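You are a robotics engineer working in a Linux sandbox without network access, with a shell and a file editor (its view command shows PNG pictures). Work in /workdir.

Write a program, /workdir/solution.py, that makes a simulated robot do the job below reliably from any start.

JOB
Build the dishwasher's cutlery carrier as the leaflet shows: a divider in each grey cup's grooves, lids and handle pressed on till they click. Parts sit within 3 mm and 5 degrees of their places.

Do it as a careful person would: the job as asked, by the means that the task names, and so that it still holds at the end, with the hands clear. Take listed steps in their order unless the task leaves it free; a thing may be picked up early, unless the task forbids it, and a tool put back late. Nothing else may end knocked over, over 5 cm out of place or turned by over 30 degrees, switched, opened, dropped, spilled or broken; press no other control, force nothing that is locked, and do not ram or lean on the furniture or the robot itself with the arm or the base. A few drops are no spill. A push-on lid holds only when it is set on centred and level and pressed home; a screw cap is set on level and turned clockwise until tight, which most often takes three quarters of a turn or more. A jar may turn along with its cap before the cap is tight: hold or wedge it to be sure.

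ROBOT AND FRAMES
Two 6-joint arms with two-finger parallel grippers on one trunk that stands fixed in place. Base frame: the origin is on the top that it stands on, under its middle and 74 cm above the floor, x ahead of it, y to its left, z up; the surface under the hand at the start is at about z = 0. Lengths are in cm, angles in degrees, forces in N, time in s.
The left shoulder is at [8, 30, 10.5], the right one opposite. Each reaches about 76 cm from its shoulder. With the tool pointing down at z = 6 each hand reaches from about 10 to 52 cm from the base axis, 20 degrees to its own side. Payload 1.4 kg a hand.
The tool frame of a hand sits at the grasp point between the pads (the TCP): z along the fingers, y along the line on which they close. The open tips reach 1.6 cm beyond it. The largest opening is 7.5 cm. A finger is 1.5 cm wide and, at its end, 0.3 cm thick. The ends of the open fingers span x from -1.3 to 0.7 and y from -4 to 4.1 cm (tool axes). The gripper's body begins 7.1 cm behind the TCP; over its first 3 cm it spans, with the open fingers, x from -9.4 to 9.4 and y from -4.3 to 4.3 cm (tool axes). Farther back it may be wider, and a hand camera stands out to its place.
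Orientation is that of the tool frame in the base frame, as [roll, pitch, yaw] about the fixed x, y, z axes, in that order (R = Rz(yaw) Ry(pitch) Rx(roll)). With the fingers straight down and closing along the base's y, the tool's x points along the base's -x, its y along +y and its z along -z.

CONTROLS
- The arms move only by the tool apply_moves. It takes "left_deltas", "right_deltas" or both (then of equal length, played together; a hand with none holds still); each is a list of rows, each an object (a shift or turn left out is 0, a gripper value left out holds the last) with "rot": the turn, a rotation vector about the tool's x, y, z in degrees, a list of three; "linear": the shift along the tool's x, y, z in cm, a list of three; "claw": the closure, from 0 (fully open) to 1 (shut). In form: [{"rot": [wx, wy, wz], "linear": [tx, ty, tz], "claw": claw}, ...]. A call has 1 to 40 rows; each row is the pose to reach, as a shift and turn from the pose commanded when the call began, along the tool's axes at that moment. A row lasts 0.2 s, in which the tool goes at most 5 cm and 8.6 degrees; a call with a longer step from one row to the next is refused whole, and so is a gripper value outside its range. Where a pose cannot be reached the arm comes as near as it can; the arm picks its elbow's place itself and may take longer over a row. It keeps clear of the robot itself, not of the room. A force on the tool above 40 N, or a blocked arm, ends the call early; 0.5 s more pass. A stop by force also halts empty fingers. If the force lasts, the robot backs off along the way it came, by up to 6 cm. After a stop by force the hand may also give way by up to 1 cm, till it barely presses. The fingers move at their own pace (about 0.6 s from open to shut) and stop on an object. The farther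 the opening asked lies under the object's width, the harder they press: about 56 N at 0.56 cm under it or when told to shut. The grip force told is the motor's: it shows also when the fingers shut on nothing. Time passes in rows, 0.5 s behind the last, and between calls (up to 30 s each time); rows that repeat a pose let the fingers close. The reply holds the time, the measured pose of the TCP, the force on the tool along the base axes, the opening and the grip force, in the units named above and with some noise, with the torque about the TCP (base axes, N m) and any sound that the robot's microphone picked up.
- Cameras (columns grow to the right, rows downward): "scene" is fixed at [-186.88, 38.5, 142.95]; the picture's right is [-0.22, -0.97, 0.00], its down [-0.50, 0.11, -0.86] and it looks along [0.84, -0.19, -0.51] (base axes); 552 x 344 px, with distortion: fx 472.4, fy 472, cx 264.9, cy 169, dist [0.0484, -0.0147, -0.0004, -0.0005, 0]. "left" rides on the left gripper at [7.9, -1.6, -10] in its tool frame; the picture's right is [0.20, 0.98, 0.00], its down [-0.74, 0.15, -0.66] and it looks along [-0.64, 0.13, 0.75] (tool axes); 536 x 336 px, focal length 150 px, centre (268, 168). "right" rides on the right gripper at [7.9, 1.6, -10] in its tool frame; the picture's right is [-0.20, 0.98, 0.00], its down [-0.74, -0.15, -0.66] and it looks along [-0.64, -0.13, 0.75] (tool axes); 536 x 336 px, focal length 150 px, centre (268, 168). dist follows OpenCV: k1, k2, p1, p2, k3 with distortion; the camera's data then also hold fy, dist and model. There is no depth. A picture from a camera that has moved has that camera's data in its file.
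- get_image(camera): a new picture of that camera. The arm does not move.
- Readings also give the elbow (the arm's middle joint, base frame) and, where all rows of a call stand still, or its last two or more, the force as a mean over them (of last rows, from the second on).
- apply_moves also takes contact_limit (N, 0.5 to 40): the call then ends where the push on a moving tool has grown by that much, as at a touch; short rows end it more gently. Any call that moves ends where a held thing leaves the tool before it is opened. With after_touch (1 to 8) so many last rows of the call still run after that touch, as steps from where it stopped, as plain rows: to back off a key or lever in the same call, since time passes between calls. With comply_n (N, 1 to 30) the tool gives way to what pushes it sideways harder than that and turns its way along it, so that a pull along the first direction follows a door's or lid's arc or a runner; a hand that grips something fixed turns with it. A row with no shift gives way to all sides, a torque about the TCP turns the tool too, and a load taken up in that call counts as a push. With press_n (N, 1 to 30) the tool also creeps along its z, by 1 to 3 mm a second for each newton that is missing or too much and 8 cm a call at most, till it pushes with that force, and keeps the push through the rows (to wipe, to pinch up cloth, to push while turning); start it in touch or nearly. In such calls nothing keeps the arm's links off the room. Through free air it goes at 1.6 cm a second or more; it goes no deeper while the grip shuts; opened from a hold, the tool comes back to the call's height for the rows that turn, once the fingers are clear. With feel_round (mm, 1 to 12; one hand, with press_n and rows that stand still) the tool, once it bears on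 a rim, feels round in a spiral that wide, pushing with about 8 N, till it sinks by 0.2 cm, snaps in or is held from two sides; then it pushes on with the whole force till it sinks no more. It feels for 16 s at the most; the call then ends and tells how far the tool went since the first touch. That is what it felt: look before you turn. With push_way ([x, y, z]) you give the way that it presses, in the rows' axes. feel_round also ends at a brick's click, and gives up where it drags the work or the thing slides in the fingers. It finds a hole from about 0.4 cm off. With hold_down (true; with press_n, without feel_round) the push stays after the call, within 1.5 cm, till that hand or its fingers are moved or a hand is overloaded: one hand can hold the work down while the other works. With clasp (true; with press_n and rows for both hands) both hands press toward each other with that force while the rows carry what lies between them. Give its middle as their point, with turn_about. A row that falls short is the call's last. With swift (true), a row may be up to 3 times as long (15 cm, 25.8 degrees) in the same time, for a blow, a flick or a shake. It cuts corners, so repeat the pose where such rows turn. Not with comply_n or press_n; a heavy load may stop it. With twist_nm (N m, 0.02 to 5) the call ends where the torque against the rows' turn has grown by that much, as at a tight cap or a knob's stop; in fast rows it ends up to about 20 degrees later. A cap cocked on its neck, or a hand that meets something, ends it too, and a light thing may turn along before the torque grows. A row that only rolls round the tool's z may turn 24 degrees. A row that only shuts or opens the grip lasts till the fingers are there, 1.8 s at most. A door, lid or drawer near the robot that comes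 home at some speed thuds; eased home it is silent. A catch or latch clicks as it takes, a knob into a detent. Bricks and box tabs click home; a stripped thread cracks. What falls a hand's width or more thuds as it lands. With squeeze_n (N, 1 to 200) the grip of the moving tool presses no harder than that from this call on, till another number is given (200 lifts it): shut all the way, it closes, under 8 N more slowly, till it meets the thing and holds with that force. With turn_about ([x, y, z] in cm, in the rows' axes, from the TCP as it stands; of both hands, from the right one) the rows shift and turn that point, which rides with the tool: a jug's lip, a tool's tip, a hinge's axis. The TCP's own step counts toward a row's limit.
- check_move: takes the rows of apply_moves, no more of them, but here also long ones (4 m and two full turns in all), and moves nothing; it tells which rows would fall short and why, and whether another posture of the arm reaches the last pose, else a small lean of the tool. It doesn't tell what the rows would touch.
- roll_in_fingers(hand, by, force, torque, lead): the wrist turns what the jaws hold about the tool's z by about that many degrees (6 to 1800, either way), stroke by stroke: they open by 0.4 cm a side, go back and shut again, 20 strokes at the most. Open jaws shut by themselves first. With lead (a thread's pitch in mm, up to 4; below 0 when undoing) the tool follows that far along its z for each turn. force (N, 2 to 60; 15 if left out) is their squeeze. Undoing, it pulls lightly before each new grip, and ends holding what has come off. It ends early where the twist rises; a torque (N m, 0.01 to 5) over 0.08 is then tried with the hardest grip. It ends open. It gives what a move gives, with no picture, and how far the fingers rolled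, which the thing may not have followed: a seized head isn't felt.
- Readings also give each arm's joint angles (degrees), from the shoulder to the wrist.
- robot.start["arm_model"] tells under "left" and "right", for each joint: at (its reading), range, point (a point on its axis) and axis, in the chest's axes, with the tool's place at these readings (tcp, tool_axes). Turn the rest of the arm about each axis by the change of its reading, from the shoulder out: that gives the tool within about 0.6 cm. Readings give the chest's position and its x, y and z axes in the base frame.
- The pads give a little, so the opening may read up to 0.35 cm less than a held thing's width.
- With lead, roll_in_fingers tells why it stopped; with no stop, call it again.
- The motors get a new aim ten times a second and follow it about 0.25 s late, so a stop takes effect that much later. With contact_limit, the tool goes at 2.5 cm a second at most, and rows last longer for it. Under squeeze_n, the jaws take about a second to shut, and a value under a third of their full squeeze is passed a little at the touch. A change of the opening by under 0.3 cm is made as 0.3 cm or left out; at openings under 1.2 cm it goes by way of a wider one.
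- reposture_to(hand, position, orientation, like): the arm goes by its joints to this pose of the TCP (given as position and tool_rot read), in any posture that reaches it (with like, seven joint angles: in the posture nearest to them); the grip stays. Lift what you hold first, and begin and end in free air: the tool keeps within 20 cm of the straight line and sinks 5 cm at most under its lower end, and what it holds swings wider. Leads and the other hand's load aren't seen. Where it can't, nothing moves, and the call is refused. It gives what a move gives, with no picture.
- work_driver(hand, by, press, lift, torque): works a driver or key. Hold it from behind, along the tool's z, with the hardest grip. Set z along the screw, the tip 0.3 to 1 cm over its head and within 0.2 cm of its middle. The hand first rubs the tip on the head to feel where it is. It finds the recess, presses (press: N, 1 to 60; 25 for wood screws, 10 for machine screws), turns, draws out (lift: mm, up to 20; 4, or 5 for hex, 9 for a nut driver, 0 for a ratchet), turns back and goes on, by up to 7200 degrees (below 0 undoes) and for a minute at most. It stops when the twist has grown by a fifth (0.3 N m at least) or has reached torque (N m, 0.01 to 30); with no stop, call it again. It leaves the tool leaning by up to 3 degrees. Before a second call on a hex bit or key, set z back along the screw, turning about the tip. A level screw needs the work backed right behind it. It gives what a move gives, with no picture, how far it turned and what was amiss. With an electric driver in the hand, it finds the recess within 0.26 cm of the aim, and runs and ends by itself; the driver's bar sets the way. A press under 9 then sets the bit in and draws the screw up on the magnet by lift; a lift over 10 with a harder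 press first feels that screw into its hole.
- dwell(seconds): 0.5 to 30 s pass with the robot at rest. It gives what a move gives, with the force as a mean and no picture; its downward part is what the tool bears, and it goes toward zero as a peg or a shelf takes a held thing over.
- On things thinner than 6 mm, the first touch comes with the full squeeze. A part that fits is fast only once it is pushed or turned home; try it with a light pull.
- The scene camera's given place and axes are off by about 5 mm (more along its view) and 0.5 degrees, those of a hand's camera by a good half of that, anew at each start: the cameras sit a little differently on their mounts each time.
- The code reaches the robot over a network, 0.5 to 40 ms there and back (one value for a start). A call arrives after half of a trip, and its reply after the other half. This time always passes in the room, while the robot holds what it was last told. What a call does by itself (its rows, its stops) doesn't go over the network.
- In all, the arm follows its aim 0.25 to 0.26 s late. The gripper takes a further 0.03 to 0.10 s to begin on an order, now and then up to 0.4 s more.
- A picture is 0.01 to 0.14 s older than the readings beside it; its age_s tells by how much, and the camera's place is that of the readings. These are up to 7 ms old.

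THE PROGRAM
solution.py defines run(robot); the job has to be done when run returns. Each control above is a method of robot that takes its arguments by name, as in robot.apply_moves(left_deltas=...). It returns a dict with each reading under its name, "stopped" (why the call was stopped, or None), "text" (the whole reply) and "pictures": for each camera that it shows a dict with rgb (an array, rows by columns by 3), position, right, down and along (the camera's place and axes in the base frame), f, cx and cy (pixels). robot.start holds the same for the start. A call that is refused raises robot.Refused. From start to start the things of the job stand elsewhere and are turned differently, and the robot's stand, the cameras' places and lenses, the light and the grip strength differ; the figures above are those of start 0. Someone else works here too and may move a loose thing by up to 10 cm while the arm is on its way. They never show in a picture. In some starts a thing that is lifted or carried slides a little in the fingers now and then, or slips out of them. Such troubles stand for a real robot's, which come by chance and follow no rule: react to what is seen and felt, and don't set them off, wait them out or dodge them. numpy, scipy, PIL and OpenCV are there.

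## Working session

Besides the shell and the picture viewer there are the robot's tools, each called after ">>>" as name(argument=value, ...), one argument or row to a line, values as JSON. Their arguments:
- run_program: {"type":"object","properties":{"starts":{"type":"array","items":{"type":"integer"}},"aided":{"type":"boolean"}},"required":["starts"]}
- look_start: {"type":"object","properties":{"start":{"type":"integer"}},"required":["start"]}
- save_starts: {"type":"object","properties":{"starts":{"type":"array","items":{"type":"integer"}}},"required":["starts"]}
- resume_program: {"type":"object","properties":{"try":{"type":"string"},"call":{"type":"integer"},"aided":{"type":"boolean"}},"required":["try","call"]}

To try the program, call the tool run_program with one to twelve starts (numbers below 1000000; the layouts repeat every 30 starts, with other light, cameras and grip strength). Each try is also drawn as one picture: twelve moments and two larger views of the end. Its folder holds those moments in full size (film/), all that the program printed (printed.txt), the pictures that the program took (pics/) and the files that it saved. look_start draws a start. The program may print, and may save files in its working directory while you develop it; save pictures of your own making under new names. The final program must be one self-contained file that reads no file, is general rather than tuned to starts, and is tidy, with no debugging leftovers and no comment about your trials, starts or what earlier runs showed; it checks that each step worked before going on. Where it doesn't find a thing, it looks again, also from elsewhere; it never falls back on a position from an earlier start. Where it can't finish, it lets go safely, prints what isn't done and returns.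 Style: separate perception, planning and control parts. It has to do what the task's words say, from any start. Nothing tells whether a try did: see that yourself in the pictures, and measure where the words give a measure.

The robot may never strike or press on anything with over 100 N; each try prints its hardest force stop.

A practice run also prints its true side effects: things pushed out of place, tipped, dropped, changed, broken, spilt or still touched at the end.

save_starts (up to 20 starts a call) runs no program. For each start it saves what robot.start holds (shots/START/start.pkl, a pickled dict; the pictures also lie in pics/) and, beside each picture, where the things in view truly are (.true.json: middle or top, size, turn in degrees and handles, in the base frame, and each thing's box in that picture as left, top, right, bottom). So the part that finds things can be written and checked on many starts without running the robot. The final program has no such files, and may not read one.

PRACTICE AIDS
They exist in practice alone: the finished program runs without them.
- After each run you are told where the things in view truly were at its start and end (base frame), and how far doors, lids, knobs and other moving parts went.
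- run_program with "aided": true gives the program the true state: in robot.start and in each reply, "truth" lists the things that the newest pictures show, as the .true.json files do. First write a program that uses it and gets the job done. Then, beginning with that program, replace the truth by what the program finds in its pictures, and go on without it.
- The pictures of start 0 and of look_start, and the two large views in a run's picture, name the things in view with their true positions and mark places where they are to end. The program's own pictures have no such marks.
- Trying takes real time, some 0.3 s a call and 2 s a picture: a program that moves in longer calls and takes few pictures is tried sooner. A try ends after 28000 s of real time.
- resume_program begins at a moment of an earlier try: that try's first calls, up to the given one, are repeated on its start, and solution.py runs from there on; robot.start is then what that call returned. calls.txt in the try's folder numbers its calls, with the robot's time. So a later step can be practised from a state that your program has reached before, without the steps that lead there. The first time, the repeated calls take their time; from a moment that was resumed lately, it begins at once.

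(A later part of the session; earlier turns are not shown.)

```bash
cd /workdir; cat src/e_planning.py
```

```text
# ======================================================================================
# Planning
# ======================================================================================

class Room:
    """What one arm has to keep clear of, with the other one in some posture or where it is."""

    FAR = 4.0

    def __init__(self, world, hand, without=(), other_at=None):
        self.hand, other = hand, world.other(hand)
        self.things = [(part.kind, np.float32(inverse(part.pose()))) for part in world.parts
                       if part.parent is not hand and part not in without] + [(TRUNK, np.eye(4))]
        frames = other.frames(other.joints if other_at is None else other_at)
        self.other = [np.float32(row[::2]) for row in arm_balls(frames)]

    def gaps(self, points, radii=0.0):
        """How far the balls of each row stay from all things, up to FAR."""
        points, radii = np.float32(points), np.broadcast_to(np.float32(radii), points.shape[1])
        gaps, reach = np.full(points.shape[:2], self.FAR), self.FAR + radii[:, None]
        for kind, to_own in self.things:
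            own = carry(to_own, points)
            near = np.nonzero(((own > kind.plain.low - reach) & (own < kind.plain.high + reach)).all(2))
            gaps[near] = np.minimum(gaps[near], kind.distance(own[near]) - radii[near[1]])
        return gaps.min(1)

    def clearance(self, joints, dots, floor=0.0, headroom=3.0):
        """The least gap at each posture. The dots, in the tool frame, outline the fingers and what they hold."""
        frames = self.hand.frames(joints)
        centres, radii = arm_balls(frames)
        dots = carry(frames[-1], dots)
        to_other = np.linalg.norm(np.float32(centres[:, ::2, None]) - self.other[0], axis=3) - self.other[1]
        to_base = np.linalg.norm(centres[:, 13:] - arm_base(self.hand.sign)[:3, 3], axis=2) - radii[13:]
        return np.minimum.reduce([self.gaps(centres, radii), self.gaps(dots),
                                  (centres[..., 2] - radii).min(1) - headroom, dots[..., 2].min(1) - floor,
                                  (to_other.min(2) - radii[::2]).min(1) - 3, to_base.min(1) - 7])

    def aloft(self, postures, dots):
        """Which postures are free and keep the hand above whatever else may stand on the table."""
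        tools = self.hand.frames(postures)[-1]
        high = (tools[:, 2, 3] > 16) & ((tools @ self.hand.mount())[:, 2, 3] > 16)
        high[high] = self.clearance(postures[high], dots, floor=2.5) > 2
        return high

    def route(self, start, goal, dots, rng):
        """Postures that lead from start to goal through free air: two trees grow from the ends till they meet."""
        at_start, at_goal = self.clearance(np.array([start, goal]), dots, floor=2.5)

        def farthest(a, b):
            path = beads_of_joints(a, b)
            from_start, to_goal = (np.abs(path - end).max(1) for end in (start, goal))
            needed = np.minimum(np.minimum(at_start + from_start / 15, at_goal + to_goal / 15) - 0.2, 1.5)
            blocked = np.nonzero(self.clearance(path, dots, floor=2.5) < needed)[0]
            return path[max(blocked[0] - 2, 0)] if len(blocked) else b

        def straightened(corners):
            stops = np.concatenate([np.linspace(a, b, 4)[:-1] for a, b in zip(corners, corners[1:])] + [corners[-1:]])
            kept = [0]
            while kept[-1] < len(stops) - 1:
                kept.append(next(k for k in range(len(stops) - 1, kept[-1], -1)
                                 if k == kept[-1] + 1 or np.allclose(farthest(stops[kept[-1]], stops[k]), stops[k])))
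            return stops[kept]

        if np.allclose(farthest(start, goal), goal):
            return [start, goal]
        vias = (start + rng.uniform(-0.1, 1.1, (500, 6)) * (goal - start) + rng.normal(0, 1, (500, 6)) * [8, 10, 10, 10, 15, 20]
                + rng.uniform(0, 1, (500, 6)) * [0, -30, -10, -30, 0, 0])
        vias = np.clip(vias, JOINT_LOW + 4, JOINT_HIGH - 4)
        vias = vias[self.aloft(vias, dots)]
        trees = [[start]], [[goal]]
        for count, via in enumerate(sorted(vias, key=lambda via: effort(start, via) + effort(via, goal))):
            for tree in trees[::(-1) ** count]:
                chain = min(tree, key=lambda chain: effort(chain[-1], via))
                via = farthest(chain[-1], via)
                tree.append(chain + [via])
            if np.allclose(trees[0][-1][-1], trees[1][-1][-1]):
                return straightened(straightened(trees[1][-1] + trees[0][-1][-2::-1])[::-1])
        raise Setback(f"no free way for the {self.hand.side} arm")


def effort(start, end):
    return np.linalg.norm((end - start) * [1, 1, 1, 0.7, 0.5, 0.3])


def beads_of_joints(start, end, step=2.0):
    count = int(np.ceil(np.max(np.abs(end - start) * [1, 1, 1, 0.7, 0.5, 0.4]) / step)) + 1
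    return np.linspace(start, end, max(count, 2))


def finger_dots(opening, shut=None):
    """Points along the edges of both fingers, in the tool frame, and along their ends while they close that far."""
    stages = [(opening, 8)] + [(width, 4) for width in np.arange(shut or opening, opening, 0.6)]
    return np.concatenate([beads(corners[k], corners[k + 4], 0.6)
                           for width, edges in stages for corners in finger_corners(width) for k in range(edges)])


def survey_joints(sign, swing, roll=0):
    """A high posture that looks over the table; swing turns the arm toward the trunk and roll the camera."""
    joints = solve_joints(sign, pointing_down([26, 30 * sign, 26], 0, 30))
    joints[[0, 5]] = swing, roll
    return joints


def parked_joints(sign):
    return survey_joints(sign, -25)


SWEEP = [(-50, 100), (-10, 100), (30, 100), (70, 90), (80, 30), (65, -100), (15, -100), (-35, -100)]


def best_views(world, picture, targets, direction):
    """Postures from which the picture's camera shows the targets, the nearest and most along the direction first."""
    def merits(postures):
        tools = hand.frames(postures)[-1]
        cameras = tools @ hand.mount()
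        rays, seen = targets - cameras[:, None, :3, 3], carry(inverse(cameras), targets)
        distances = np.linalg.norm(rays, axis=2)
        shown = picture.shows(seen) & (seen[..., 2] > 0.55 * distances)
        apart = np.linalg.norm(targets - tools[:, None, :3, 3], axis=2).min(1) > 10
        return apart * shown.mean(1) ** 3 * np.mean((rays @ direction / distances) ** 2 / distances, 1)

    hand, room = picture.hand, Room(world, picture.hand)
    postures = world.rng.uniform([-40, -30, 30, -60, 25, -112], [110, 80, 150, 82, 155, 112], (30000, 6))
    for jitter in (6, 3, 0):
        postures = postures[np.argsort(-merits(postures))[:1500]]
        postures = postures[room.aloft(postures, finger_dots(hand.opening))][:60]
        if jitter:
            postures = (postures + world.rng.normal(0, jitter, (60, *postures.shape))).reshape(-1, 6)
            postures = np.clip(postures, JOINT_LOW + 8, JOINT_HIGH - 8)
    return postures


class Grip:
    """A way to hold a part: the tool's pose in the part's axes, the width held, the opening and the way back.

    In a makeshift grip the fingertips may touch what the part lies on.
    """

    def __init__(self, kind, pose, width, opening, cost=0.0, makeshift=False):
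        self.kind, self.pose, self.width, self.opening = kind, pose, width, opening
        self.cost, self.makeshift = cost, makeshift
        self.back = inverse(pose) @ raised(pose, 3.4) if kind is HANDLE and not makeshift else shift(0, 0, -4.6)

    def balls(self):
        """Centres, in the part's axes, and radii of balls along the open fingers and round body and camera."""
        fingers = finger_dots(self.opening)
        balls = np.concatenate([np.c_[fingers, np.full(len(fingers), 0.45 if self.makeshift else 0.1)]]
                               + [beads(first, last, 0.9 * first[3]) for link, first, last in ARM_BALLS if link == 6])
        return carry(self.pose, balls[:, :3]), balls[:, 3]

    def clears_part(self):
        centres, radii = self.balls
        return np.all(self.kind.distance(centres) > radii)

    def clears(self, other):
        """Whether the other hand can hold the part in that grip at the same time."""
        (centres, radii), (other_centres, other_radii) = self.balls, other.balls
        return np.all(cdist(centres, other_centres) > radii[:, None] + other_radii + 1.0)


@functools.cache
def grips_of(kind):
    """All grips on a part that leave fingers and camera clear of the rest of it."""
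    if kind in CUPS:
        ways = [((side * 2.75, y, 8.9), 90, 0.3, 2.6, 0) for side in (1, -1) for y in (-2, 2)]
        ways += [((0, side * 4.35, z), 0, 0.3, 2.6, cost) for side in (1, -1) for z, cost in ((8.9, 0.3), (9.4, 0.8))]
    elif kind in LIDS:
        ways = [((0, 0, 2.8), 0, 1.15, 3.2, 0), ((0, 0, 2.8), 90, 3.0, 5.2, 0.8)]
    elif kind is DIVIDER:
        ways = [((0, 0, z), 0, 0.27, 2.2, cost) for z, cost in ((8.2, 0), (8.7, 0.5))]
    else:
        ways = [((x, 0, 16.5), 0, 2.35, 5.0, abs(x) / 3) for x in (-4.3, 0, 4.3)]
    grips = [Grip(kind, pointing_down(point, facing + about, pitch), width, opening,
                  cost + abs(pitch - 15) / 20 + max(pitch - 30, 0) / 12)
             for point, facing, width, opening, cost in ways
             for about in (0, 180) for pitch in (-20, -10, 0, 10, 17, 24, 30, 36, 43, 50)]
    return list(filter(Grip.clears_part, grips))


@functools.cache
def makeshift_grips(kind):
    """Grips from all round for a part that has tumbled, away from where it is properly held."""
    across_x, across_y, across_z = turn("z", 90), np.eye(4), turn("x", 90)
    if kind in CUPS:
        ways = [((x, y, z), across_y, 0.3) for x in (-1.8, -0.6, 0.6, 1.8) for y in (-4.35, 4.35) for z in (9.2, 9.8)]
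        ways += [((0, y, z), across_x, 5.8) for y in (-3, 3) for z in (1.5, 5)]
    elif kind in LIDS:
        ways = [((0, y, 0.85), across_x, 5.8) for y in (-3.3, 0, 3.3)]
        ways += [((x, y, 0.5), across_z, 1.0) for x in (-2.3, 2.3) for y in (-2.7, 2.7)]
    elif kind is DIVIDER:
        ways = [((0, 0, z), across_x, 5.1) for z in (1.2, 3)] + [((x, 0, 2), across_y, 0.27) for x in (-1.8, 1.8)]
    else:
        ways = [((x, 0, 17.3), across_z, 0.65) for x in (-9, 9)] + [((x, 0, 12), across_x, 0.6) for x in (-13.75, 13.75)]
    grips = [Grip(kind, shift(*point) @ across @ turn("y", angle) @ turn("z", about) @ shift(0, 0, -beyond),
                  width, min(width + 2.4, OPEN), 4 + 2 * beyond, makeshift=True)
             for point, across, width in ways
             for angle in range(0, 360, 10) for about in (0, 180) for beyond in (0.2, 0.7)]
    return list(filter(Grip.clears_part, grips))


class Place:
    """Where a part is taken or left, and the poses by which it gets there."""

    def __init__(self, pose, way=(), entry=None):
        self.pose, self.way, self.entry = pose, list(way) or [raised(pose, 3)], entry


class Entry:
    """How a part goes into its seat: leaning, it dips in with one corner, is drawn to the walls and set upright."""

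    def __init__(self, seat, corner, flip):
        self.seat, self.corner, self.flip = seat, np.array(corner), turn("z", flip)
        self.half, self.leans, self.dip, self.back, self.over = self.figures(seat.kind)
        self.tip = shift(*self.corner * self.half, 0)

    @staticmethod
    def figures(kind):
        """Half the entering size, the leans, the dip, and the corner's offsets before and after it is drawn."""
        if kind in CUPS:
            return (2.9, 4.5), (8, 5), 0.65, (-0.25, -0.35), (0.3, 0.25)
        if kind in LIDS:
            return (2.55, 4.15), (7, 4.5), 0.55, (-0.35, -0.35), (0.25, 0.25)
        if kind is DIVIDER:
            return (2.55, 0), (12, 0), 0.55, (-0.6, 0), (0.35, 0)
        return (13.75, 1.0), (0, 16), 0.9, (0, -0.4), (0, 0.5)

    def pose(self, height, toward=(0, 0), leaning=(0, 0)):
        """The part's pose with its leading corner that high over its final place."""
        about_y, about_x = self.corner * self.leans * leaning
        at_tip = shift(*self.corner * toward, height) @ turn("y", about_y) @ turn("x", -about_x)
        return self.seat.pose() @ self.tip @ at_tip @ inverse(self.tip) @ self.flip

    def approach(self):
        """Poses that lead to the waiting one; the handle comes in from the side, astride the cups."""
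        aside = [self.pose(self.seat.depth + 2, (0, 8 * self.corner[0]), (1, 1))]
        return aside * (self.seat.kind is HANDLE) + [self.waiting()]

    def waiting(self):
        return self.pose(self.seat.depth + 1.5, (0.7 * (self.seat.kind in CUPS), 0), (1, 1))

    def poised(self):
        return self.pose(self.seat.depth + 0.35, self.back, (1, 1))

    def stages(self, sweep):
        """For each rim that the part has to pass, its paths as speed and poses.

        In the direction in which no leaning helps, the part is swept to and fro on the rim till it drops in.
        """
        def feel(height, toward=(0, 0), leaning=(0, 0)):
            return [self.pose(height, toward + way * sweep * unguided, leaning) for way in (0, 1, -1, 0)]

        low, drawn, unguided = self.seat.depth - self.dip, (self.back[0], self.over[1]), np.equal(self.leans, 0)
        dip = [self.pose(low, self.back, (1, 1))]
        rise = [self.pose(low, drawn, (1, 1)), self.pose(low, drawn, (1, 0)), self.pose(low, (self.over[0], 0), (1, 0)),
                self.pose(low, (self.over[0], 0)), self.pose(max(low - 0.3, 0))]
        if self.seat.depth > GROOVE_DEPTH:
            return [[(0.4, dip + rise)], [(0.15, feel(GROOVE_DEPTH - 0.35) + [self.pose(GROOVE_DEPTH - 0.9)])]]
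        if unguided.any():
            return [[(0.15, feel(low, self.back, (1, 1))), (0.4, rise + [self.pose(low - 0.8)])]]
        return [[(0.4, dip + rise)]]

    def reached(self, pose, wanted):
        """Whether a part at this pose is about as low as wanted, and not beside the seat."""
        aside = np.abs((inverse(self.seat.pose()) @ pose)[:2, 3])
        return (self.height(pose) < self.height(wanted) + (1.0 if self.seat.kind is HANDLE else 0.52)
                and np.all(aside < (0.7, 0.35 if self.seat.kind is DIVIDER else 0.7)))

    def height(self, pose):
        """How far the highest corner of a part at this pose is above its final place."""
        return carry(inverse(self.seat.pose()) @ pose, CUBE * [*self.half, 0])[:, 2].max()

    def place(self):
        return Place(self.pose(0), self.approach() + [self.poised(), self.pose(self.seat.depth)], self)


class Seat:
    """A place in the carrier or a stand: what goes there, into which part, how deep, and with how much play."""

    def __init__(self, kind, holder, local, depth, play):
        self.kind, self.holder, self.local, self.depth, self.play = kind, holder, local, depth, play
        self.slack = play + (kind not in CLICKING) * spread(0, 0, 0.5, 0.5, 0.5, 0)
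        self.part, self.pushes = None, 0

    def pose(self):
        return self.holder.pose() @ self.local

    def fill(self, part, doubt=0.0):
        """Takes the part to sit here, or up to about `doubt` higher."""
        self.part = part
        part.put(self.holder, self.local, self.play + spread(0, 0, doubt, 0, 0, 0), self.slack)

    def rise(self):
        """How high its part stands above its place."""
        return (inverse(self.local) @ self.part.local())[2, 3]

    def places(self):
        both = Entry.figures(self.kind)[1][1] > 0
        return [Entry(self, (x, y), flip).place() for x in (1, -1) for y in (1, -1)[:1 + both] for flip in (0, 180)]


class Step:
    """One hand takes a part with a grip and leaves it at a place."""

    def __init__(self, part=None, hand=None, grip=None, place=None, cost=np.inf):
        self.part, self.hand, self.grip, self.place, self.cost = part, hand, grip, place, cost


class Mover:
    """Finds the best way to bring one part somewhere, setting it down in between if need be."""

    RELAY_COST = 2.0

    def __init__(self, world, part, along=(), whim=0.0, grips=None):
        self.part, self.grips = part, grips_of(part.kind) if grips is None else grips
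        self.held = isinstance(part.parent, Hand)
        if self.held:
            grip = part.parent.grip
            self.grips = self.grips + [Grip(part.kind, inverse(part.local()), grip.width, grip.opening, 0, grip.makeshift)]
        self.options = [(hand, grip) for hand in world.hands.values() for grip in self.grips]
        self.grip_costs = [grip.cost for _, grip in self.options] + world.rng.uniform(0, whim, len(self.options))
        self.rooms = {hand: Room(world, hand, [part, *along], parked_joints(-hand.sign)) for hand in world.hands.values()}
        self.room = next(iter(self.rooms.values()))

    def postures(self, place):
        """The joints for every hand and grip: at the place, drawn back from it and on the way to it."""
        tools = np.array([[place.pose @ grip.pose, place.pose @ grip.pose @ grip.back, *place.way @ grip.pose]
                          for grip in self.grips])
        return np.concatenate([hand.joints_for(tools) for hand in self.rooms])

    def reach_costs(self, place):
        """Joints near their limits count against a way, as does, for an entry, a stretched and so less steady arm."""
        joints = self.postures(place)
        room = joint_room(joints).min(1)
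        stretch = [np.linalg.norm((place.pose - arm_base(hand.sign))[:2, 3]) for hand, _ in self.options]
        costs = 8 / np.maximum(room, 1) + np.abs(joints[:, 0, 4] - 90) / 40
        return np.where(room > 3 - self.held, costs + bool(place.entry) * (np.maximum(stretch, 41) - 41) / 2.5, np.inf)

    def costs(self, place, wanted=True):
        """What speaks against each of the wanted hands and grips at a place."""
        costs, joints = np.where(wanted, self.reach_costs(place), np.inf), self.postures(place)
        groups = [(hand, grip.makeshift, grip.opening, grip.width) for hand, grip in self.options]
        for (hand, makeshift, *widths), group in itertools.groupby(np.nonzero(costs < np.inf)[0], lambda k: groups[k]):
            index, dots = list(group), finger_dots(*widths) - [0, 0, 0.4 * makeshift]
            gaps = self.rooms[hand].clearance(joints[index].reshape(-1, 6), dots, *(-0.8, 0.6) * makeshift)
            gaps = gaps.reshape(len(index), -1).min(1)
            costs[index] += np.where(gaps > 0.2, 0.4 / np.maximum(gaps, 0.1), np.inf)
        return costs

    def fits(self, place):
        """Whether the part itself finds room on its way to an entry."""
        return self.room.gaps(carry(np.array(place.way[:-1]), self.part.kind.dots)).min() > 0.05

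    def taking(self):
        if self.held:
            return np.array([0 if option == (self.part.parent, self.grips[-1]) else np.inf for option in self.options])
        return self.costs(Place(self.part.pose())) + self.grip_costs

    def direct(self, goals):
        steps = [Step(self.part, *self.options[costs.argmin()], goal, costs.min()) for goal in goals
                 for costs in [self.taking + self.costs(goal, self.taking < np.inf)]]
        return cheapest(steps)

    def spots(self, avoid=(), count=7):
        """Free places on the table in front of the robot, the roomiest first, each turned in many ways."""
        grid = np.array(list(itertools.product(range(16, 42, 2), range(-24, 15, 2), [1.0])))
        ring = carry(turn("z", np.arange(0, 360, 20)), np.array([[3.0, 0, 0], [5.5, 0, 0]])).reshape(-1, 3)
        merits = self.room.gaps(grid[:, None] + ring)
        merits = np.where(merits > 0.6, merits - np.abs(grid[:, 0] - 28) / 15, -np.inf)
        for point in avoid:
            merits[np.linalg.norm(grid[:, :2] - point[:2], axis=1) < 8] = -np.inf
        spots = []
        while len(spots) < count and merits.max() > -np.inf:
            spots.append(grid[np.argmax(merits)])
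            merits[np.linalg.norm(grid - spots[-1], axis=1) < 6] = -np.inf
        return [Place(on_table(*spot[:2], yaw)) for spot in spots for yaw in range(0, 360, 30)]

    def relayed(self, goals):
        """The first step of the best way over a spot on the table."""
        leaving = np.min([self.costs(goal) for goal in goals], 0) + self.grip_costs
        spots = self.spots()
        wanted = np.minimum(self.taking, leaving) < np.inf
        table = np.array([self.reach_costs(spot) for spot in spots])
        checked = set()
        while len(spots):
            totals = (table + self.taking).min(1) + (table + leaving).min(1) + self.RELAY_COST
            best = np.argmin(totals)
            if best in checked or totals[best] == np.inf:
                return Step(self.part, *self.options[np.argmin(table[best] + self.taking)], spots[best], totals[best])
            table[best] = self.costs(spots[best], wanted)
            checked.add(best)
        return Step()


def cheapest(steps):
    return min(steps, key=lambda step: step.cost, default=Step())


def choose_step(world, parts, seat, whim):
    """The best next step toward getting one of the parts into the seat; with whim, other grips get their turn."""
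    movers = [Mover(world, part, whim=whim) for part in parts]
    goals = list(filter(movers[0].fits, seat.places()))
    step = cheapest([mover.direct(goals) for mover in movers])
    if step.cost > 5 and goals and seat.kind in CUPS + LIDS:
        return cheapest([step] + [mover.relayed(goals) for mover in movers])
    return step


def choose_rescue(world, part, whim):
    """The best way to pick up a tumbled part at all."""
    proper = grips_of(part.kind)
    mover = Mover(world, part, whim=whim, grips=proper + makeshift_grips(part.kind))
    costs = np.array([cost + 6 * (cost < np.inf and not any(map(grip.clears, proper)))
                      for cost, (_, grip) in zip(mover.taking, mover.options)])
    return Step(part, *mover.options[costs.argmin()], cost=costs.min())


def choose_hand_over(world, part, seat, whim):
    """A place in mid-air where the other hand can take over a held part, with a grip that can seat it.

    Failing that, it takes the part so that it can give it back with such a grip, or at least put it away.
    """
    giver, taker, proper = part.parent, world.other(part.parent), grips_of(part.kind)
    holding = Grip(part.kind, inverse(part.local()), giver.grip.width, giver.grip.opening)
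    mover = Mover(world, part)
    leaving = np.min([mover.costs(goal) for goal in filter(mover.fits, seat.places())], 0, initial=np.inf) + mover.grip_costs
    seating = {hand: [(cost, grip) for cost, (own, grip) in zip(leaving, mover.options)
                      if own is hand and grip in proper and cost < np.inf] for hand in (giver, taker)}
    offers = seating[taker] + [(20 + grip.cost, grip) for grip in proper if giver.grip.makeshift]
    offers += [(10 + grip.cost, grip) for grip in proper + makeshift_grips(part.kind)
               if any(grip.clears(back) for _, back in seating[giver])]
    poses = np.tile(np.eye(4), (6000, 1, 1))
    poses[:, :3, :3] = Rotation.random(len(poses), world.rng).as_matrix()
    poses[:, :3, 3] = world.rng.uniform([22, -12, 22], [38, 12, 32], (len(poses), 3))
    postures = giver.joints_for(poses)
    handy = joint_room(postures) > 15
    handy[handy] = mover.rooms[giver].aloft(postures[handy], np.r_[finger_dots(giver.grip.opening), carry(part.local(), part.kind.dots)])
    poses, postures = poses[handy] @ part.local(), postures[handy]
    for cost, grip in sorted(offers, key=lambda offer: offer[0] + world.rng.uniform(0, whim)):
        if holding.clears(grip):
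            joints = taker.joints_for(poses[:, None] @ grip.pose @ np.array([np.eye(4), grip.back]))
            room = np.minimum(joint_room(joints).min(1), joint_room(postures))
            for k in np.argsort(-room)[:5]:
                if room[k] > 12 and Room(world, taker, [part], postures[k]).clearance(joints[k], finger_dots(grip.opening)).min() > 0:
                    return Step(part, taker, grip, Place(poses[k]), cost)
    return Step()


HANDY_YAW = 76


def awkwardness(x, y, yaw):
    """How far the carrier stands from where the arms reach it best from above."""
    return np.hypot(x - 22, 0.7 * (y + 10)) + np.maximum(np.abs(yaw % 180 - HANDY_YAW) - 10, 0) / 4


def haul_paths(world, frame):
    """Ways of the carrier to a handier place, the best first: its poses, the points swept and the lids in the way."""
    members, start = frame.members(), np.r_[frame.pose()[:2, 3], heading(frame.pose())]
    lids = [part for part in world.parts if part.kind in LIDS and part.parent is None]
    room = Room(world, world.hands["right"], members + lids)
    dots = np.concatenate([carry(inverse(frame.pose()) @ part.pose(), part.kind.dots[::3]) for part in members])
    goals = np.mgrid[18:31:2, -28:-3:2, 56:110:10].reshape(3, -1).T.astype(float)
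    goals[:, 2] = start[2] + (goals[:, 2] - start[2] + 90) % 180 - 90
    gains = awkwardness(*start) - awkwardness(*goals.T) - np.linalg.norm((goals - start) * [1, 1, 0.25], axis=1) / 10
    options = []
    for gain, goal in sorted(zip(gains, goals), key=lambda pair: -pair[0])[:150]:
        path = on_table(*np.linspace(start, goal, 9).T)
        swept = carry(path, dots)
        gaps = [room.gaps(swept)] + [lid.kind.distance(carry(inverse(lid.pose()), swept.reshape(-1, 3)))
                                     .reshape(9, -1).min(1) for lid in lids]
        blocked, *met = [np.any(row < np.minimum(row[0] - 0.1 + np.arange(9) / 4, 1.2)) for row in gaps]
        if not blocked and gain - 3 * sum(met) > 1.5:
            options.append((gain - 3 * sum(met), path[1:], swept, list(itertools.compress(lids, met))))
    return [option[1:] for option in sorted(options, key=lambda option: -option[0])]


def choose_haul(world, frame):
    """The best step toward drawing the carrier to a handier place: by one of its parts, or a lid out of the way."""
    members = frame.members()
    movers = [(Mover(world, part).taking, Mover(world, part, members)) for part in members if part.kind is not DIVIDER]
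    for path, swept, lids in haul_paths(world, frame)[:10]:
        steps = []
        for taking, mover in movers:
            way = path @ inverse(frame.pose()) @ mover.part.pose()
            costs = taking + mover.costs(Place(way[-1], way), taking < np.inf)
            steps.append(Step(mover.part, *mover.options[costs.argmin()], Place(way[-1], way), costs.min()))
        if lids:
            mover = Mover(world, lids[0])
            steps = [mover.direct(mover.spots(swept.reshape(-1, 3)[::5]))]
        if cheapest(steps).cost < 8:
            return cheapest(steps)
    return Step()
```

```bash
cd /workdir; cat src/f_control.py src/g_job.py
```

```text
# ======================================================================================
# Control
# ======================================================================================

class Arm:
    """Moves one arm and keeps the world's readings up to date."""

    FRICTION = np.array([0.2, 0.25, 0.25, 0.25, 0.3, 0.25])
    STIFFNESS = np.array([80, 80, 80, 10, 10, 10])

    def __init__(self, robot, world, side):
        self.robot, self.world, self.side = robot, world, side
        self.hand = world.hands[side]
        self.hand.read(robot.start)
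        self.aim, self.trim = self.hand.joints, np.zeros(6)
        self.clicked, self.latest = False, None

    def listen(self, reply):
        self.clicked |= "snap" in reply["text"]
        return reply

    def play(self, postures, opening=None, **options):
        """Commands these postures, one to a row. Returns False if the arm was stopped."""
        for first in range(0, len(postures), 40):
            batch = np.array(postures[first:first + 40])
            tools = link_frames(self.hand.sign, np.vstack([self.aim, batch]))[-1]
            rows = [{"linear": twist[:3].tolist(), "rot": np.degrees(twist[3:]).tolist()}
                    for twist in map(to_twist, inverse(tools[0]) @ tools[1:])]
            if opening is not None:
                rows[0]["claw"] = float(1 - opening / OPEN)
            try:
                reply = self.listen(self.robot.apply_moves(**{self.side + "_deltas": rows}, **options))
            except self.robot.Refused as refusal:
                raise Setback(f"a move was refused: {refusal}") from refusal
            for hand in self.world.hands.values():
                hand.read(reply)
            self.aim, self.trim = (self.hand.joints, np.zeros(6)) if reply["stopped"] else (batch[-1], self.trim)
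            self.check_load()
            if reply["stopped"]:
                return False
        return True

    def check_load(self):
        part = self.world.load(self.hand)
        if part and not self.holds(self.hand.grip):
            part.lose()
            raise Setback(f"the {part.kind.name} slipped out of the fingers")

    def holds(self, grip):
        return max(0.85 * grip.width - 0.2, 0.1) < self.hand.opening < grip.width + 0.3

    def follow(self, corners, speed=4.0, **options):
        """Runs through postures at up to `speed` cm a row, starting and ending gently."""
        path = np.concatenate([beads_of_joints(a, b, 0.5) for a, b in zip(corners, corners[1:])])
        tools = link_frames(self.hand.sign, path)[-1]
        steps = inverse(tools[:-1]) @ tools[1:]
        turns = np.degrees(Rotation.from_matrix(steps[:, :3, :3]).magnitude())
        rows = np.r_[0, np.cumsum(np.maximum(np.linalg.norm(steps[:, :3, 3], axis=1) / speed, turns / min(7.5, 4 * speed)) + 1e-6)]
        count = int(np.ceil(rows[-1])) + 1 + 2 * (rows[-1] > 0.7)
        paces = np.minimum(np.minimum(np.arange(1, count + 1), np.arange(count, 0, -1) - 0.3) / 2.5, 1)
        marks = np.cumsum(paces) / paces.sum() * rows[-1]
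        return self.play(np.stack([np.interp(marks, rows, joint) for joint in path.T], 1), **options)

    def travel(self, goal, opening=None):
        """Goes to a posture round whatever is in the way."""
        load, dots = self.world.load(self.hand), finger_dots(max(self.hand.opening, opening or 0))
        if load:
            dots = np.concatenate([dots, carry(load.local(), load.kind.dots)])
        corners = Room(self.world, self.hand).route(self.hand.joints, goal, dots, self.world.rng)
        self.relax()
        arrived = self.follow([self.aim, *corners[1:]], 3.0 if load else 4.0, opening=opening)
        self.relax()
        if not arrived or np.abs(self.hand.joints - goal).max() > 8:
            raise Setback(f"the {self.side} arm was stopped on its way")

    def relax(self):
        """In free air the arm rests where it is told to, so there the readings can set a lost aim right."""
        self.trim = np.zeros(6)
        if np.abs(self.aim - self.hand.joints).max() > 1.0:
            self.aim = self.hand.joints

    def joints_for(self, tool):
        joints = self.hand.joints_for(tool)
        if np.min(joint_room(joints)) < 0.7:
            raise Setback(f"out of the {self.side} arm's reach")
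        return joints

    def slide(self, *tools, speed=1.5, **options):
        """Takes the tool along straight lines, leading each joint by what its friction holds back."""
        corners = [self.aim]
        last, joints = self.hand.pose(), self.hand.joints
        for tool in tools:
            count = int(np.ceil(max(np.divide(gap(last, tool), (1.0, 3.0))) + 1e-6))
            postures = self.joints_for(np.array([between(last, tool, (k + 1) / count) for k in range(count)]))
            leads = self.FRICTION * np.tanh(np.diff(np.vstack([joints, postures]), axis=0) / 0.08)
            corners += list(postures + self.trim + leads)
            last, joints = tool, postures[-1]
        return self.follow(corners, speed, **options)

    def settle(self, tool, within=0.1, point=np.zeros(3), tries=3):
        """Slides to a pose and corrects till a point of the tool lies that near its place."""
        for _ in range(tries):
            if not self.slide(tool):
                raise Setback(f"the {self.side} hand met something")
            self.trim = np.clip(self.trim + 0.5 * (self.joints_for(tool) - self.hand.joints), -1.5, 1.5)
            miss = carry(self.hand.pose(), point[None])[0] - carry(tool, point[None])[0]
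            if np.linalg.norm(miss * [1, 1, 0.7]) < within and gap(self.hand.pose(), tool)[1] < 0.7:
                break

    def press(self, point):
        """Pushes straight down on a point, harder and harder till something clicks, and tells whether it did.

        Each soft joint is led by as much as it takes to bring up the force.
        """
        rest = self.hand.joints + self.trim
        axes = joint_axes(self.hand.sign, self.hand.frames(self.hand.joints))
        per_newton = -np.degrees((axes[2] + axes[3] * point[1] - axes[4] * point[0]) / 100 / self.STIFFNESS)
        for newtons in (10, 18, 24, 29, 34, 39):
            clicked_before = self.clicked
            if not self.follow([self.aim, rest + newtons * per_newton], 0.6) or clicked_before:
                break
        self.follow([self.aim, rest], 1.0)
        return self.clicked

    def rise(self):
        """Takes the gripper's body straight up from where it starts, then draws the arm in."""
        start, body = link_frames(self.hand.sign, self.aim)[-1], shift(-3, 0, -8)
        outward = turn("z", -self.hand.sign * self.aim[0])
        postures = []
        for share in np.linspace(0.1, 1, 10):
            pose = raised(start @ body, share * max(34 - (start @ body)[2, 3], 0))
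            pose[:3, :3] = (outward @ turn("y", -35 * share) @ inverse(outward) @ pose)[:3, :3]
            postures.append(solve_joints(self.hand.sign, pose @ inverse(body)))
        self.follow([self.aim, *postures, survey_joints(self.hand.sign, self.aim[0])])

    def grip(self):
        self.play([self.aim], 0, squeeze_n=40)

    def set_opening(self, opening, **options):
        self.play([self.aim] * 2, opening, **options)

    def picture(self):
        shot = self.listen(self.robot.get_image(camera=self.side))["pictures"][self.side]
        self.latest = Picture(shot, self.hand)
        return self.latest

    def look(self, *wanted):
        return self.world.track(self.hand, self.picture(), wanted)


# ======================================================================================
# The job
# ======================================================================================

class Builder:
    """Works through the leaflet, checking each step and looking again when one fails."""

    EASY = 4.5

    def __init__(self, robot):
        self.world = world = World()
        self.arms = {hand: Arm(robot, world, side) for side, hand in world.hands.items()}
        self.frame, self.seats, self.racks, self.setbacks = world.add(FRAME), [], {}, 0
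        for kind in [GREEN_CUP, GREEN_LID] + [BLUE_LID] * 3:
            world.add(kind)
        for kind, stand, xs in ((DIVIDER, DIVIDER_STAND, (-DIVIDER_PITCH, 0, DIVIDER_PITCH)), (HANDLE, HANDLE_STAND, (0,))):
            holder = world.add(stand)
            for x in xs:
                rack = Seat(kind, holder, shift(x, 0, STAND_FLOOR), stand.plain.high[2] - STAND_FLOOR,
                            spread(0.1, 0.07, 0.02, 1, 0.2, 0.5))
                rack.fill(world.add(kind))
                self.racks[rack.part] = rack
        for kind in [LEAFLET] + [GREY_CUP] * 3:
            world.add(kind)

    def note(self, *words):
        pass

    # Looking

    def survey(self):
        """Sweeps both cameras over the table and finds what is on it."""
        pictures = []
        for arm in self.arms.values():
            arm.rise()
        for hand, arm in self.arms.items():
            for count, view in enumerate(SWEEP):
                arm.follow([arm.aim, survey_joints(hand.sign, *view)])
                pictures.append(arm.picture())
                if count < 3:
                    self.world.measure_mount(hand, pictures[-1])
            arm.follow([arm.aim, parked_joints(hand.sign)])
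        calibrate(self.world, pictures)
        for root in self.world.missing():
            find(self.world, pictures, root)

    def look_round(self, point, bearings):
        """Pictures of a place on the table from close by, one from each bearing."""
        hands = [hand for hand in self.arms if not self.world.load(hand)]
        arm, pictures = self.use(max(hands, key=lambda hand: hand.sign * point[1])), []
        targets = np.r_[point[:2], 2.5] + CUBE * [8, 8, 2.5]
        for bearing in bearings:
            if self.face(arm, targets, turn("z", bearing)[:3, :3] @ [0.6, 0, 0.8]):
                arm.look()
                pictures.append(arm.latest)
        return pictures

    def face(self, arm, targets, direction):
        """Brings an arm's camera round to show the targets along a direction, and tells whether there was room."""
        for joints in best_views(self.world, arm.picture(), targets, direction)[::15]:
            with contextlib.suppress(Setback):
                arm.travel(joints)
                return True
        return False

    def look_over(self):
        """Yields batches of pictures of the whole table, from fresh viewpoints."""
        for hand in self.arms:
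            if not self.world.load(hand):
                arm, pictures = self.use(hand), []
                for view in SWEEP:
                    arm.travel(survey_joints(hand.sign, *view + self.world.rng.uniform(-12, 3, 2)))
                    arm.look()
                    pictures.append(arm.latest)
                yield pictures

    def seek(self, root, seat=None):
        """Looks for a missing thing: round the place where it last was, then over the whole table."""
        near, pictures = root.last_place if root.kind in CARRIED else None, []
        seats = [seat for seat in (seat, self.racks.get(root)) if seat and seat.kind is root.kind and seat.holder.root().found]
        for first in () if root.last_place is None else self.world.rng.uniform(0, 120) + np.array([0, 60]):
            pictures += self.look_round(root.last_place, first + np.array([0, 120, 240]))
            if pictures and find(self.world, pictures, root, near, seats, strictness=1.6):
                return
        close = list(pictures)
        for batch in self.look_over():
            pictures += batch
            if find(self.world, pictures, root, strictness=1.3):
                return
        if not (close and find(self.world, close, root, near, seats) or find(self.world, pictures, root)):
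            raise Setback(f"cannot find the {root.kind.name}")

    def confirm(self, arms, *parts):
        """Looks at parts; a thing on the table that no camera shows where it should be counts as lost."""
        fits = [item for arm in arms for item in arm.look(*parts).items()]
        for root in {part.root() for part in parts}:
            own = [fit for part, fit in fits if part.root() is root]
            if root.parent is None and not any(fit.good() for fit in own) and sum(fit.size for fit in own) > 40:
                root.lose()
                raise Setback(f"the {root.kind.name} is not where it was")

    def watcher(self, arm, entry):
        """Brings the other arm's camera round to watch the handle, if there is room for it."""
        other = self.arms[self.world.other(arm.hand)]
        targets = carry(np.array([entry.poised(), entry.pose(entry.seat.depth)]), HANDLE_OUTLINE).reshape(-1, 3)
        return [other] if self.face(other, targets, entry.seat.pose()[:3, 1]) else []

    # Handling

    def use(self, hand):
        """The arm of that hand, the other one having made way."""
        self.park(self.world.other(hand))
        return self.arms[hand]

    def park(self, hand):
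        if np.abs(hand.joints - parked_joints(hand.sign)).max() > 5:
            self.arms[hand].travel(parked_joints(hand.sign))

    def pinch(self, arm, part, grip):
        arm.travel(arm.joints_for(part.pose() @ grip.pose @ grip.back), grip.opening)
        self.confirm([arm], part)
        if np.linalg.norm((inverse(arm.hand.pose()) @ part.pose() @ grip.pose @ grip.back)[:2, 3]) > 0.9:
            arm.slide(part.pose() @ grip.pose @ grip.back)
            self.confirm([arm], part)
        arm.slide(part.pose() @ grip.pose @ shift(*0.65 * grip.back[:3, 3]))
        try:
            self.confirm([arm], part)
            arm.settle(part.pose() @ grip.pose, 0.2, tries=1 if grip.makeshift else 3)
            arm.grip()
            self.note("width", arm.hand.opening)
            if not arm.holds(grip):
                if part.root().parent is None:
                    part.root().lose()
                raise Setback(f"missed the {part.kind.name}")
        except Setback:
            self.withdraw(arm, grip)
            raise
        arm.hand.grip = grip

    def withdraw(self, arm, grip):
        arm.set_opening(grip.opening)
        arm.slide(arm.hand.pose() @ grip.back)

    def grasp(self, arm, part, grip):
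        """Closes the fingers on a part, which from then on rides with that hand."""
        self.pinch(arm, part, grip)
        off = to_twist(inverse(arm.hand.pose()) @ part.pose() @ grip.pose) * [1, 0, 1, 0, 1, 0]
        part.put(arm.hand, from_twist(off) @ inverse(grip.pose), spread(0.12, 0.04, 0.12, 0.4, 0.6, 0.4, about=grip.pose),
                 spread(0.2, 0.01, 0.4, 0.1, 4, 0.1, about=grip.pose))

    def take(self, arm, part, grip):
        """Lifts a part clear of whatever it is in; if it slides to the fingertips, it is put back."""
        rack = self.racks[part] if isinstance(part.parent, Part) else None
        self.grasp(arm, part, grip)
        start, held, room = part.pose(), part.local(), Room(self.world, arm.hand)
        for lift in range(4):
            arm.slide(raised(arm.hand.pose(), 3))
            arm.look(part)
            slid = (part.local() @ inverse(held))[2, 3]
            if lift == 0 and slid > 1.2 and self.setbacks < 4:
                arm.slide(raised(arm.hand.pose(), start[2, 3] - part.pose()[2, 3]), speed=0.8)
                if rack:
                    rack.fill(part, 0.3)
                else:
                    part.lay(start)
                self.withdraw(arm, grip)
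                raise Setback(f"the {part.kind.name} slid in the fingers")
            if room.gaps(carry(part.pose(), part.kind.dots)[None])[0] > 0.1:
                break

    def hand_over(self, step):
        """Passes the held part to the other hand, in mid-air."""
        part, giver, taker = step.part, self.use(step.part.parent), self.arms[step.hand]
        self.note("hand over", part.kind.name, step.hand.side, step.cost, step.grip.makeshift, step.grip.pose[:3, 3], step.place.pose[:3, 3])
        giver.travel(giver.joints_for(step.place.pose @ inverse(part.local())))
        giver.look(part)
        self.grasp(taker, part, step.grip)
        self.withdraw(giver, giver.hand.grip)
        self.park(giver.hand)
        taker.look(part)

    def set_down(self, arm, part, pose):
        arm.travel(arm.joints_for(raised(pose, 3) @ inverse(part.local())))
        arm.look(part)
        arm.slide(raised(pose, -0.1) @ inverse(part.local()), speed=1.0)
        part.lay(pose)

    def enter(self, arm, cameras, part, entry, sweep):
        """One attempt to bring the part from its waiting pose past the rims of the seat."""
        def tool(pose):
            return pose @ inverse(part.local())

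        tip, holder = (part.local() @ entry.flip @ entry.tip)[:3, 3], entry.seat.holder
        self.confirm(cameras, part, holder)
        arm.settle(tool(entry.poised()), 0.25, tip, 2)
        self.confirm(cameras, part, holder)
        arm.settle(tool(entry.poised()), 0.15, tip, 2)
        for paths in entry.stages(sweep):
            for speed, poses in paths:
                arm.slide(*map(tool, poses), speed=speed)
            for camera in cameras:
                camera.look(part, holder)
            self.note("level", entry.height(poses[-1]), entry.height(part.pose()), to_twist(inverse(entry.seat.pose() @ entry.flip) @ part.pose()) * [1, 1, 1, 57, 57, 57])
            if not entry.reached(part.pose(), poses[-1]):
                return False
        return True

    def lower(self, arm, part, seat, tool):
        """Takes a part that is inside its seat down to the bottom, where a lid or the handle has to click."""
        if seat.depth > 1:
            arm.slide(raised(tool, -0.2), speed=1.0, contact_limit=12)
        return part.kind not in CLICKING or seat not in self.seats or arm.press(seat.pose()[:3, 3])

    def insert(self, arm, part, entry):
        """Seats the held part, trying anew if it meets a rim."""
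        def tool(pose):
            return pose @ inverse(part.local())

        seat, cameras, arm.clicked = entry.seat, [arm], False
        arm.travel(arm.joints_for(tool(entry.approach()[0])))
        if part.kind is HANDLE:
            arm.look(part, seat.holder)
            arm.slide(tool(entry.waiting()))
            cameras += self.watcher(arm, entry)
        try:
            for sweep in (0.3, 0.4, 0.4, 0.5):
                if self.enter(arm, cameras, part, entry, sweep) and self.lower(arm, part, seat, tool(entry.pose(0))):
                    self.note("lowered", entry.height(part.pose()))
                    seat.fill(part, 0 if arm.clicked else 0.2 + max(entry.height(part.pose()), 0))
                    return
                self.note("attempt failed")
                arm.slide(tool(entry.pose(seat.depth + 0.5)), tool(entry.waiting()))
                arm.relax()
                for root in (part, seat.holder.root()):
                    root.loosen(root.slack / 4)
            raise Setback(f"the {part.kind.name} does not go in")
        except Setback:
            if part.parent is arm.hand:
                self.use(arm.hand).slide(*map(tool, entry.approach()[::-1]))
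            raise

    def carry_out(self, step):
        arm, part, place = self.use(step.hand), step.part, step.place
        self.note(part.kind.name, step.hand.side, "cost", step.cost, step.grip.pose[:3, 3], place and (place.entry.corner if place.entry else place.pose[:2, 3]))
        if part.parent is not step.hand:
            self.take(arm, part, step.grip)
        if place is None:
            return
        if place.entry:
            self.insert(arm, part, place.entry)
        else:
            self.set_down(arm, part, place.pose)
        self.withdraw(arm, step.grip)
        self.confirm([arm], part)

    def push_home(self, seat):
        """Grips a part that stands too high in its seat and takes it down."""
        part = seat.part
        seat.pushes += 1
        place = Place(raised(part.pose(), -seat.rise()), [part.pose()])
        step = Mover(self.world, part).direct([place])
        self.note("push home", part.kind.name, seat.rise(), step.cost)
        if step.cost < np.inf:
            arm = self.use(step.hand)
            self.pinch(arm, part, step.grip)
            arm.clicked = False
            try:
                self.lower(arm, part, seat, raised(arm.hand.pose(), -seat.rise()))
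                seat.fill(part, 0.3)
            finally:
                self.withdraw(arm, step.grip)
            self.confirm([arm], part)

    def haul(self, step):
        """Draws the carrier across the table by one of its parts."""
        arm, part = self.use(step.hand), step.part
        self.note("haul", part.kind.name, step.hand.side, step.cost, step.place.pose[:2, 3])
        self.pinch(arm, part, step.grip)
        to_tool, to_frame = (inverse(part.pose()) @ pose for pose in (arm.hand.pose(), self.frame.pose()))
        try:
            arm.slide(*[raised(pose, 0.15) @ to_tool for pose in step.place.way], speed=0.8, contact_limit=15)
        finally:
            pose = arm.hand.pose() @ inverse(to_tool) @ to_frame
            self.frame.lay(on_table(*pose[:2, 3], heading(pose)), 0.4)
            self.withdraw(arm, step.grip)
        self.confirm([arm], part, self.frame)

    # The leaflet's order

    def next_seat(self):
        """The first empty seat."""
        if not self.seats:
            way = np.sign(np.cos(np.radians(heading(self.frame.pose()) - HANDY_YAW)))
            self.seats = [Seat(kind, self.frame, shift(way * BAY_PITCH * bay, 0, FRAME_FLOOR), FRAME_WALL - FRAME_FLOOR,
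                               spread(0.06, 0.07, 0.02, 0.1, 0.1, 0.6))
                          for kind, bay in ((GREY_CUP, 1.5), (GREY_CUP, 0.5), (GREY_CUP, -0.5), (GREEN_CUP, -1.5))]
        cups = [seat.part for seat in self.seats[:4]]
        if len(self.seats) == 4 and all(cups):
            snug = spread(0.03, 0.03, 0.02, 0.2, 0.2, 0.4)
            self.seats += [Seat(DIVIDER, cup, shift(0, 0, CUP_FLOOR), CUP_HEIGHT - CUP_FLOOR, snug) for cup in cups[:3]]
            self.seats += [Seat(kind, cup, shift(0, 0, CUP_HEIGHT - LID_SKIRT_HEIGHT), LID_SKIRT_HEIGHT, snug)
                           for cup, kind in zip(cups, [BLUE_LID] * 3 + [GREEN_LID])]
            self.seats += [Seat(HANDLE, self.frame, shift(0, 0, FRAME_FLOOR), SOCKET_TOP - FRAME_FLOOR,
                                spread(0.08, 0.08, 0.03, 1.5, 0.1, 0.3))]
        return next((seat for seat in self.seats if seat.part is None), None)

    def advance(self):
        """Does the next thing that the job needs. Returns False once nothing is left."""
        if not self.frame.found:
            self.seek(self.frame)
        seat = self.next_seat()
        proud = [other for other in self.seats if other.part and other.rise() > PROUD and other.pushes < 2]
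        if proud and not any(map(self.world.load, self.arms)):
            self.push_home(proud[0])
            return True
        if seat is None:
            return False
        spare = [part for part in self.world.stock
                 if part.kind is seat.kind and all(part is not other.part for other in self.seats)]
        held = next((part for part in spare if part.parent in self.arms), None)
        step = self.step_with(held, seat) if held else self.step_toward(spare, seat)
        if step.cost == np.inf:
            raise Setback(f"no way to seat a {seat.kind.name}")
        if held and step.hand is not held.parent:
            self.hand_over(step)
        elif step.part.root() is self.frame and not step.place.entry:
            self.haul(step)
        else:
            self.carry_out(step)
        self.setbacks *= seat.part is None
        return True

    def step_toward(self, spare, seat):
        """The next step while the hands are empty. A tumbled part comes first, as it may lie in the way."""
        for part in spare:
            if not part.root().found:
                self.seek(part.root(), seat)
        whim, tumbled = 0.7 * self.setbacks, [part for part in spare if part.parent is None and part.tumbled]
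        for part in tumbled if self.setbacks % 4 < 3 else ():
            step = self.step_up(part, seat, whim)
            if step.cost < np.inf:
                return step
        step = choose_step(self.world, spare, seat, whim)
        if step.cost > (2 * self.EASY if seat.kind in CUPS + LIDS else self.EASY):
            haul = choose_haul(self.world, self.frame)
            step = haul if haul.cost < np.inf else step
        if step.cost == np.inf:
            for part in spare:
                part.root().lose()
        return step

    def step_up(self, part, seat, whim):
        """The step that picks up a tumbled part. A divider is the same either way up, so either end may be its top."""
        steps = []
        for pose in [part.pose()] + [part.pose() @ UPENDED] * (part.kind is DIVIDER):
            part.lay(pose)
            step = choose_step(self.world, [part], seat, whim)
            steps.append((step if step.cost < np.inf else choose_rescue(self.world, part, whim), pose))
        step, pose = min(steps, key=lambda pair: pair[0].cost)
        part.lay(pose)
        return step

    def step_with(self, part, seat):
        """The next step with a part in hand: on to its seat if the grip allows, else to a fresh grip."""
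        whim = 0.7 * self.setbacks
        ways = [lambda: self.put_away(part), lambda: choose_hand_over(self.world, part, seat, whim)]
        if part.parent.grip.makeshift:
            ways = ways if part.kind in CUPS else ways[::-1]
        elif self.setbacks % 3 < 2:
            ways.insert(0, lambda: choose_step(self.world, [part], seat, whim))
        return next((step for way in ways if (step := way()).cost < np.inf), Step())

    def put_away(self, part):
        """The step that returns a held part to its stand or sets it on the table."""
        mover = Mover(self.world, part)
        return mover.direct(self.racks[part].places() if part in self.racks else mover.spots())

    def work(self):
        for _ in range(80):
            try:
                if not self.advance():
                    return
            except (Setback, ValueError) as setback:
                print("Setback:", setback)
                self.note("SETBACK", repr(setback))
                self.setbacks += 1
                if self.setbacks > 9:
                    return

    def let_go(self, arm, part):
        """Puts a held part away, or else lowers it onto what lies beneath."""
        with contextlib.suppress(Setback):
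            step = self.put_away(part)
            if step.cost < np.inf:
                self.carry_out(step)
        if part.parent is arm.hand:
            with contextlib.suppress(Setback):
                arm.slide(raised(arm.hand.pose(), -carry(part.pose(), part.kind.dots)[:, 2].min()), contact_limit=6)
            part.lose()
            self.withdraw(arm, arm.hand.grip)

    def leave(self):
        """Lets go of anything still held, takes the hands away and tells what is left undone."""
        for hand, arm in self.arms.items():
            with contextlib.suppress(Setback):
                if part := self.world.load(hand):
                    self.let_go(arm, part)
                self.park(hand)
        undone = [part.kind for part in self.world.stock if part.kind in CARRIED]
        for seat in self.seats:
            if seat.part and seat.rise() < PROUD:
                undone.remove(seat.kind)
        print("Not in place: " + ", ".join(kind.name for kind in undone) if undone else "The carrier is built.")


def run(robot):
    builder = Builder(robot)
    try:
        builder.survey()
        builder.work()
    finally:
        builder.leave()
```

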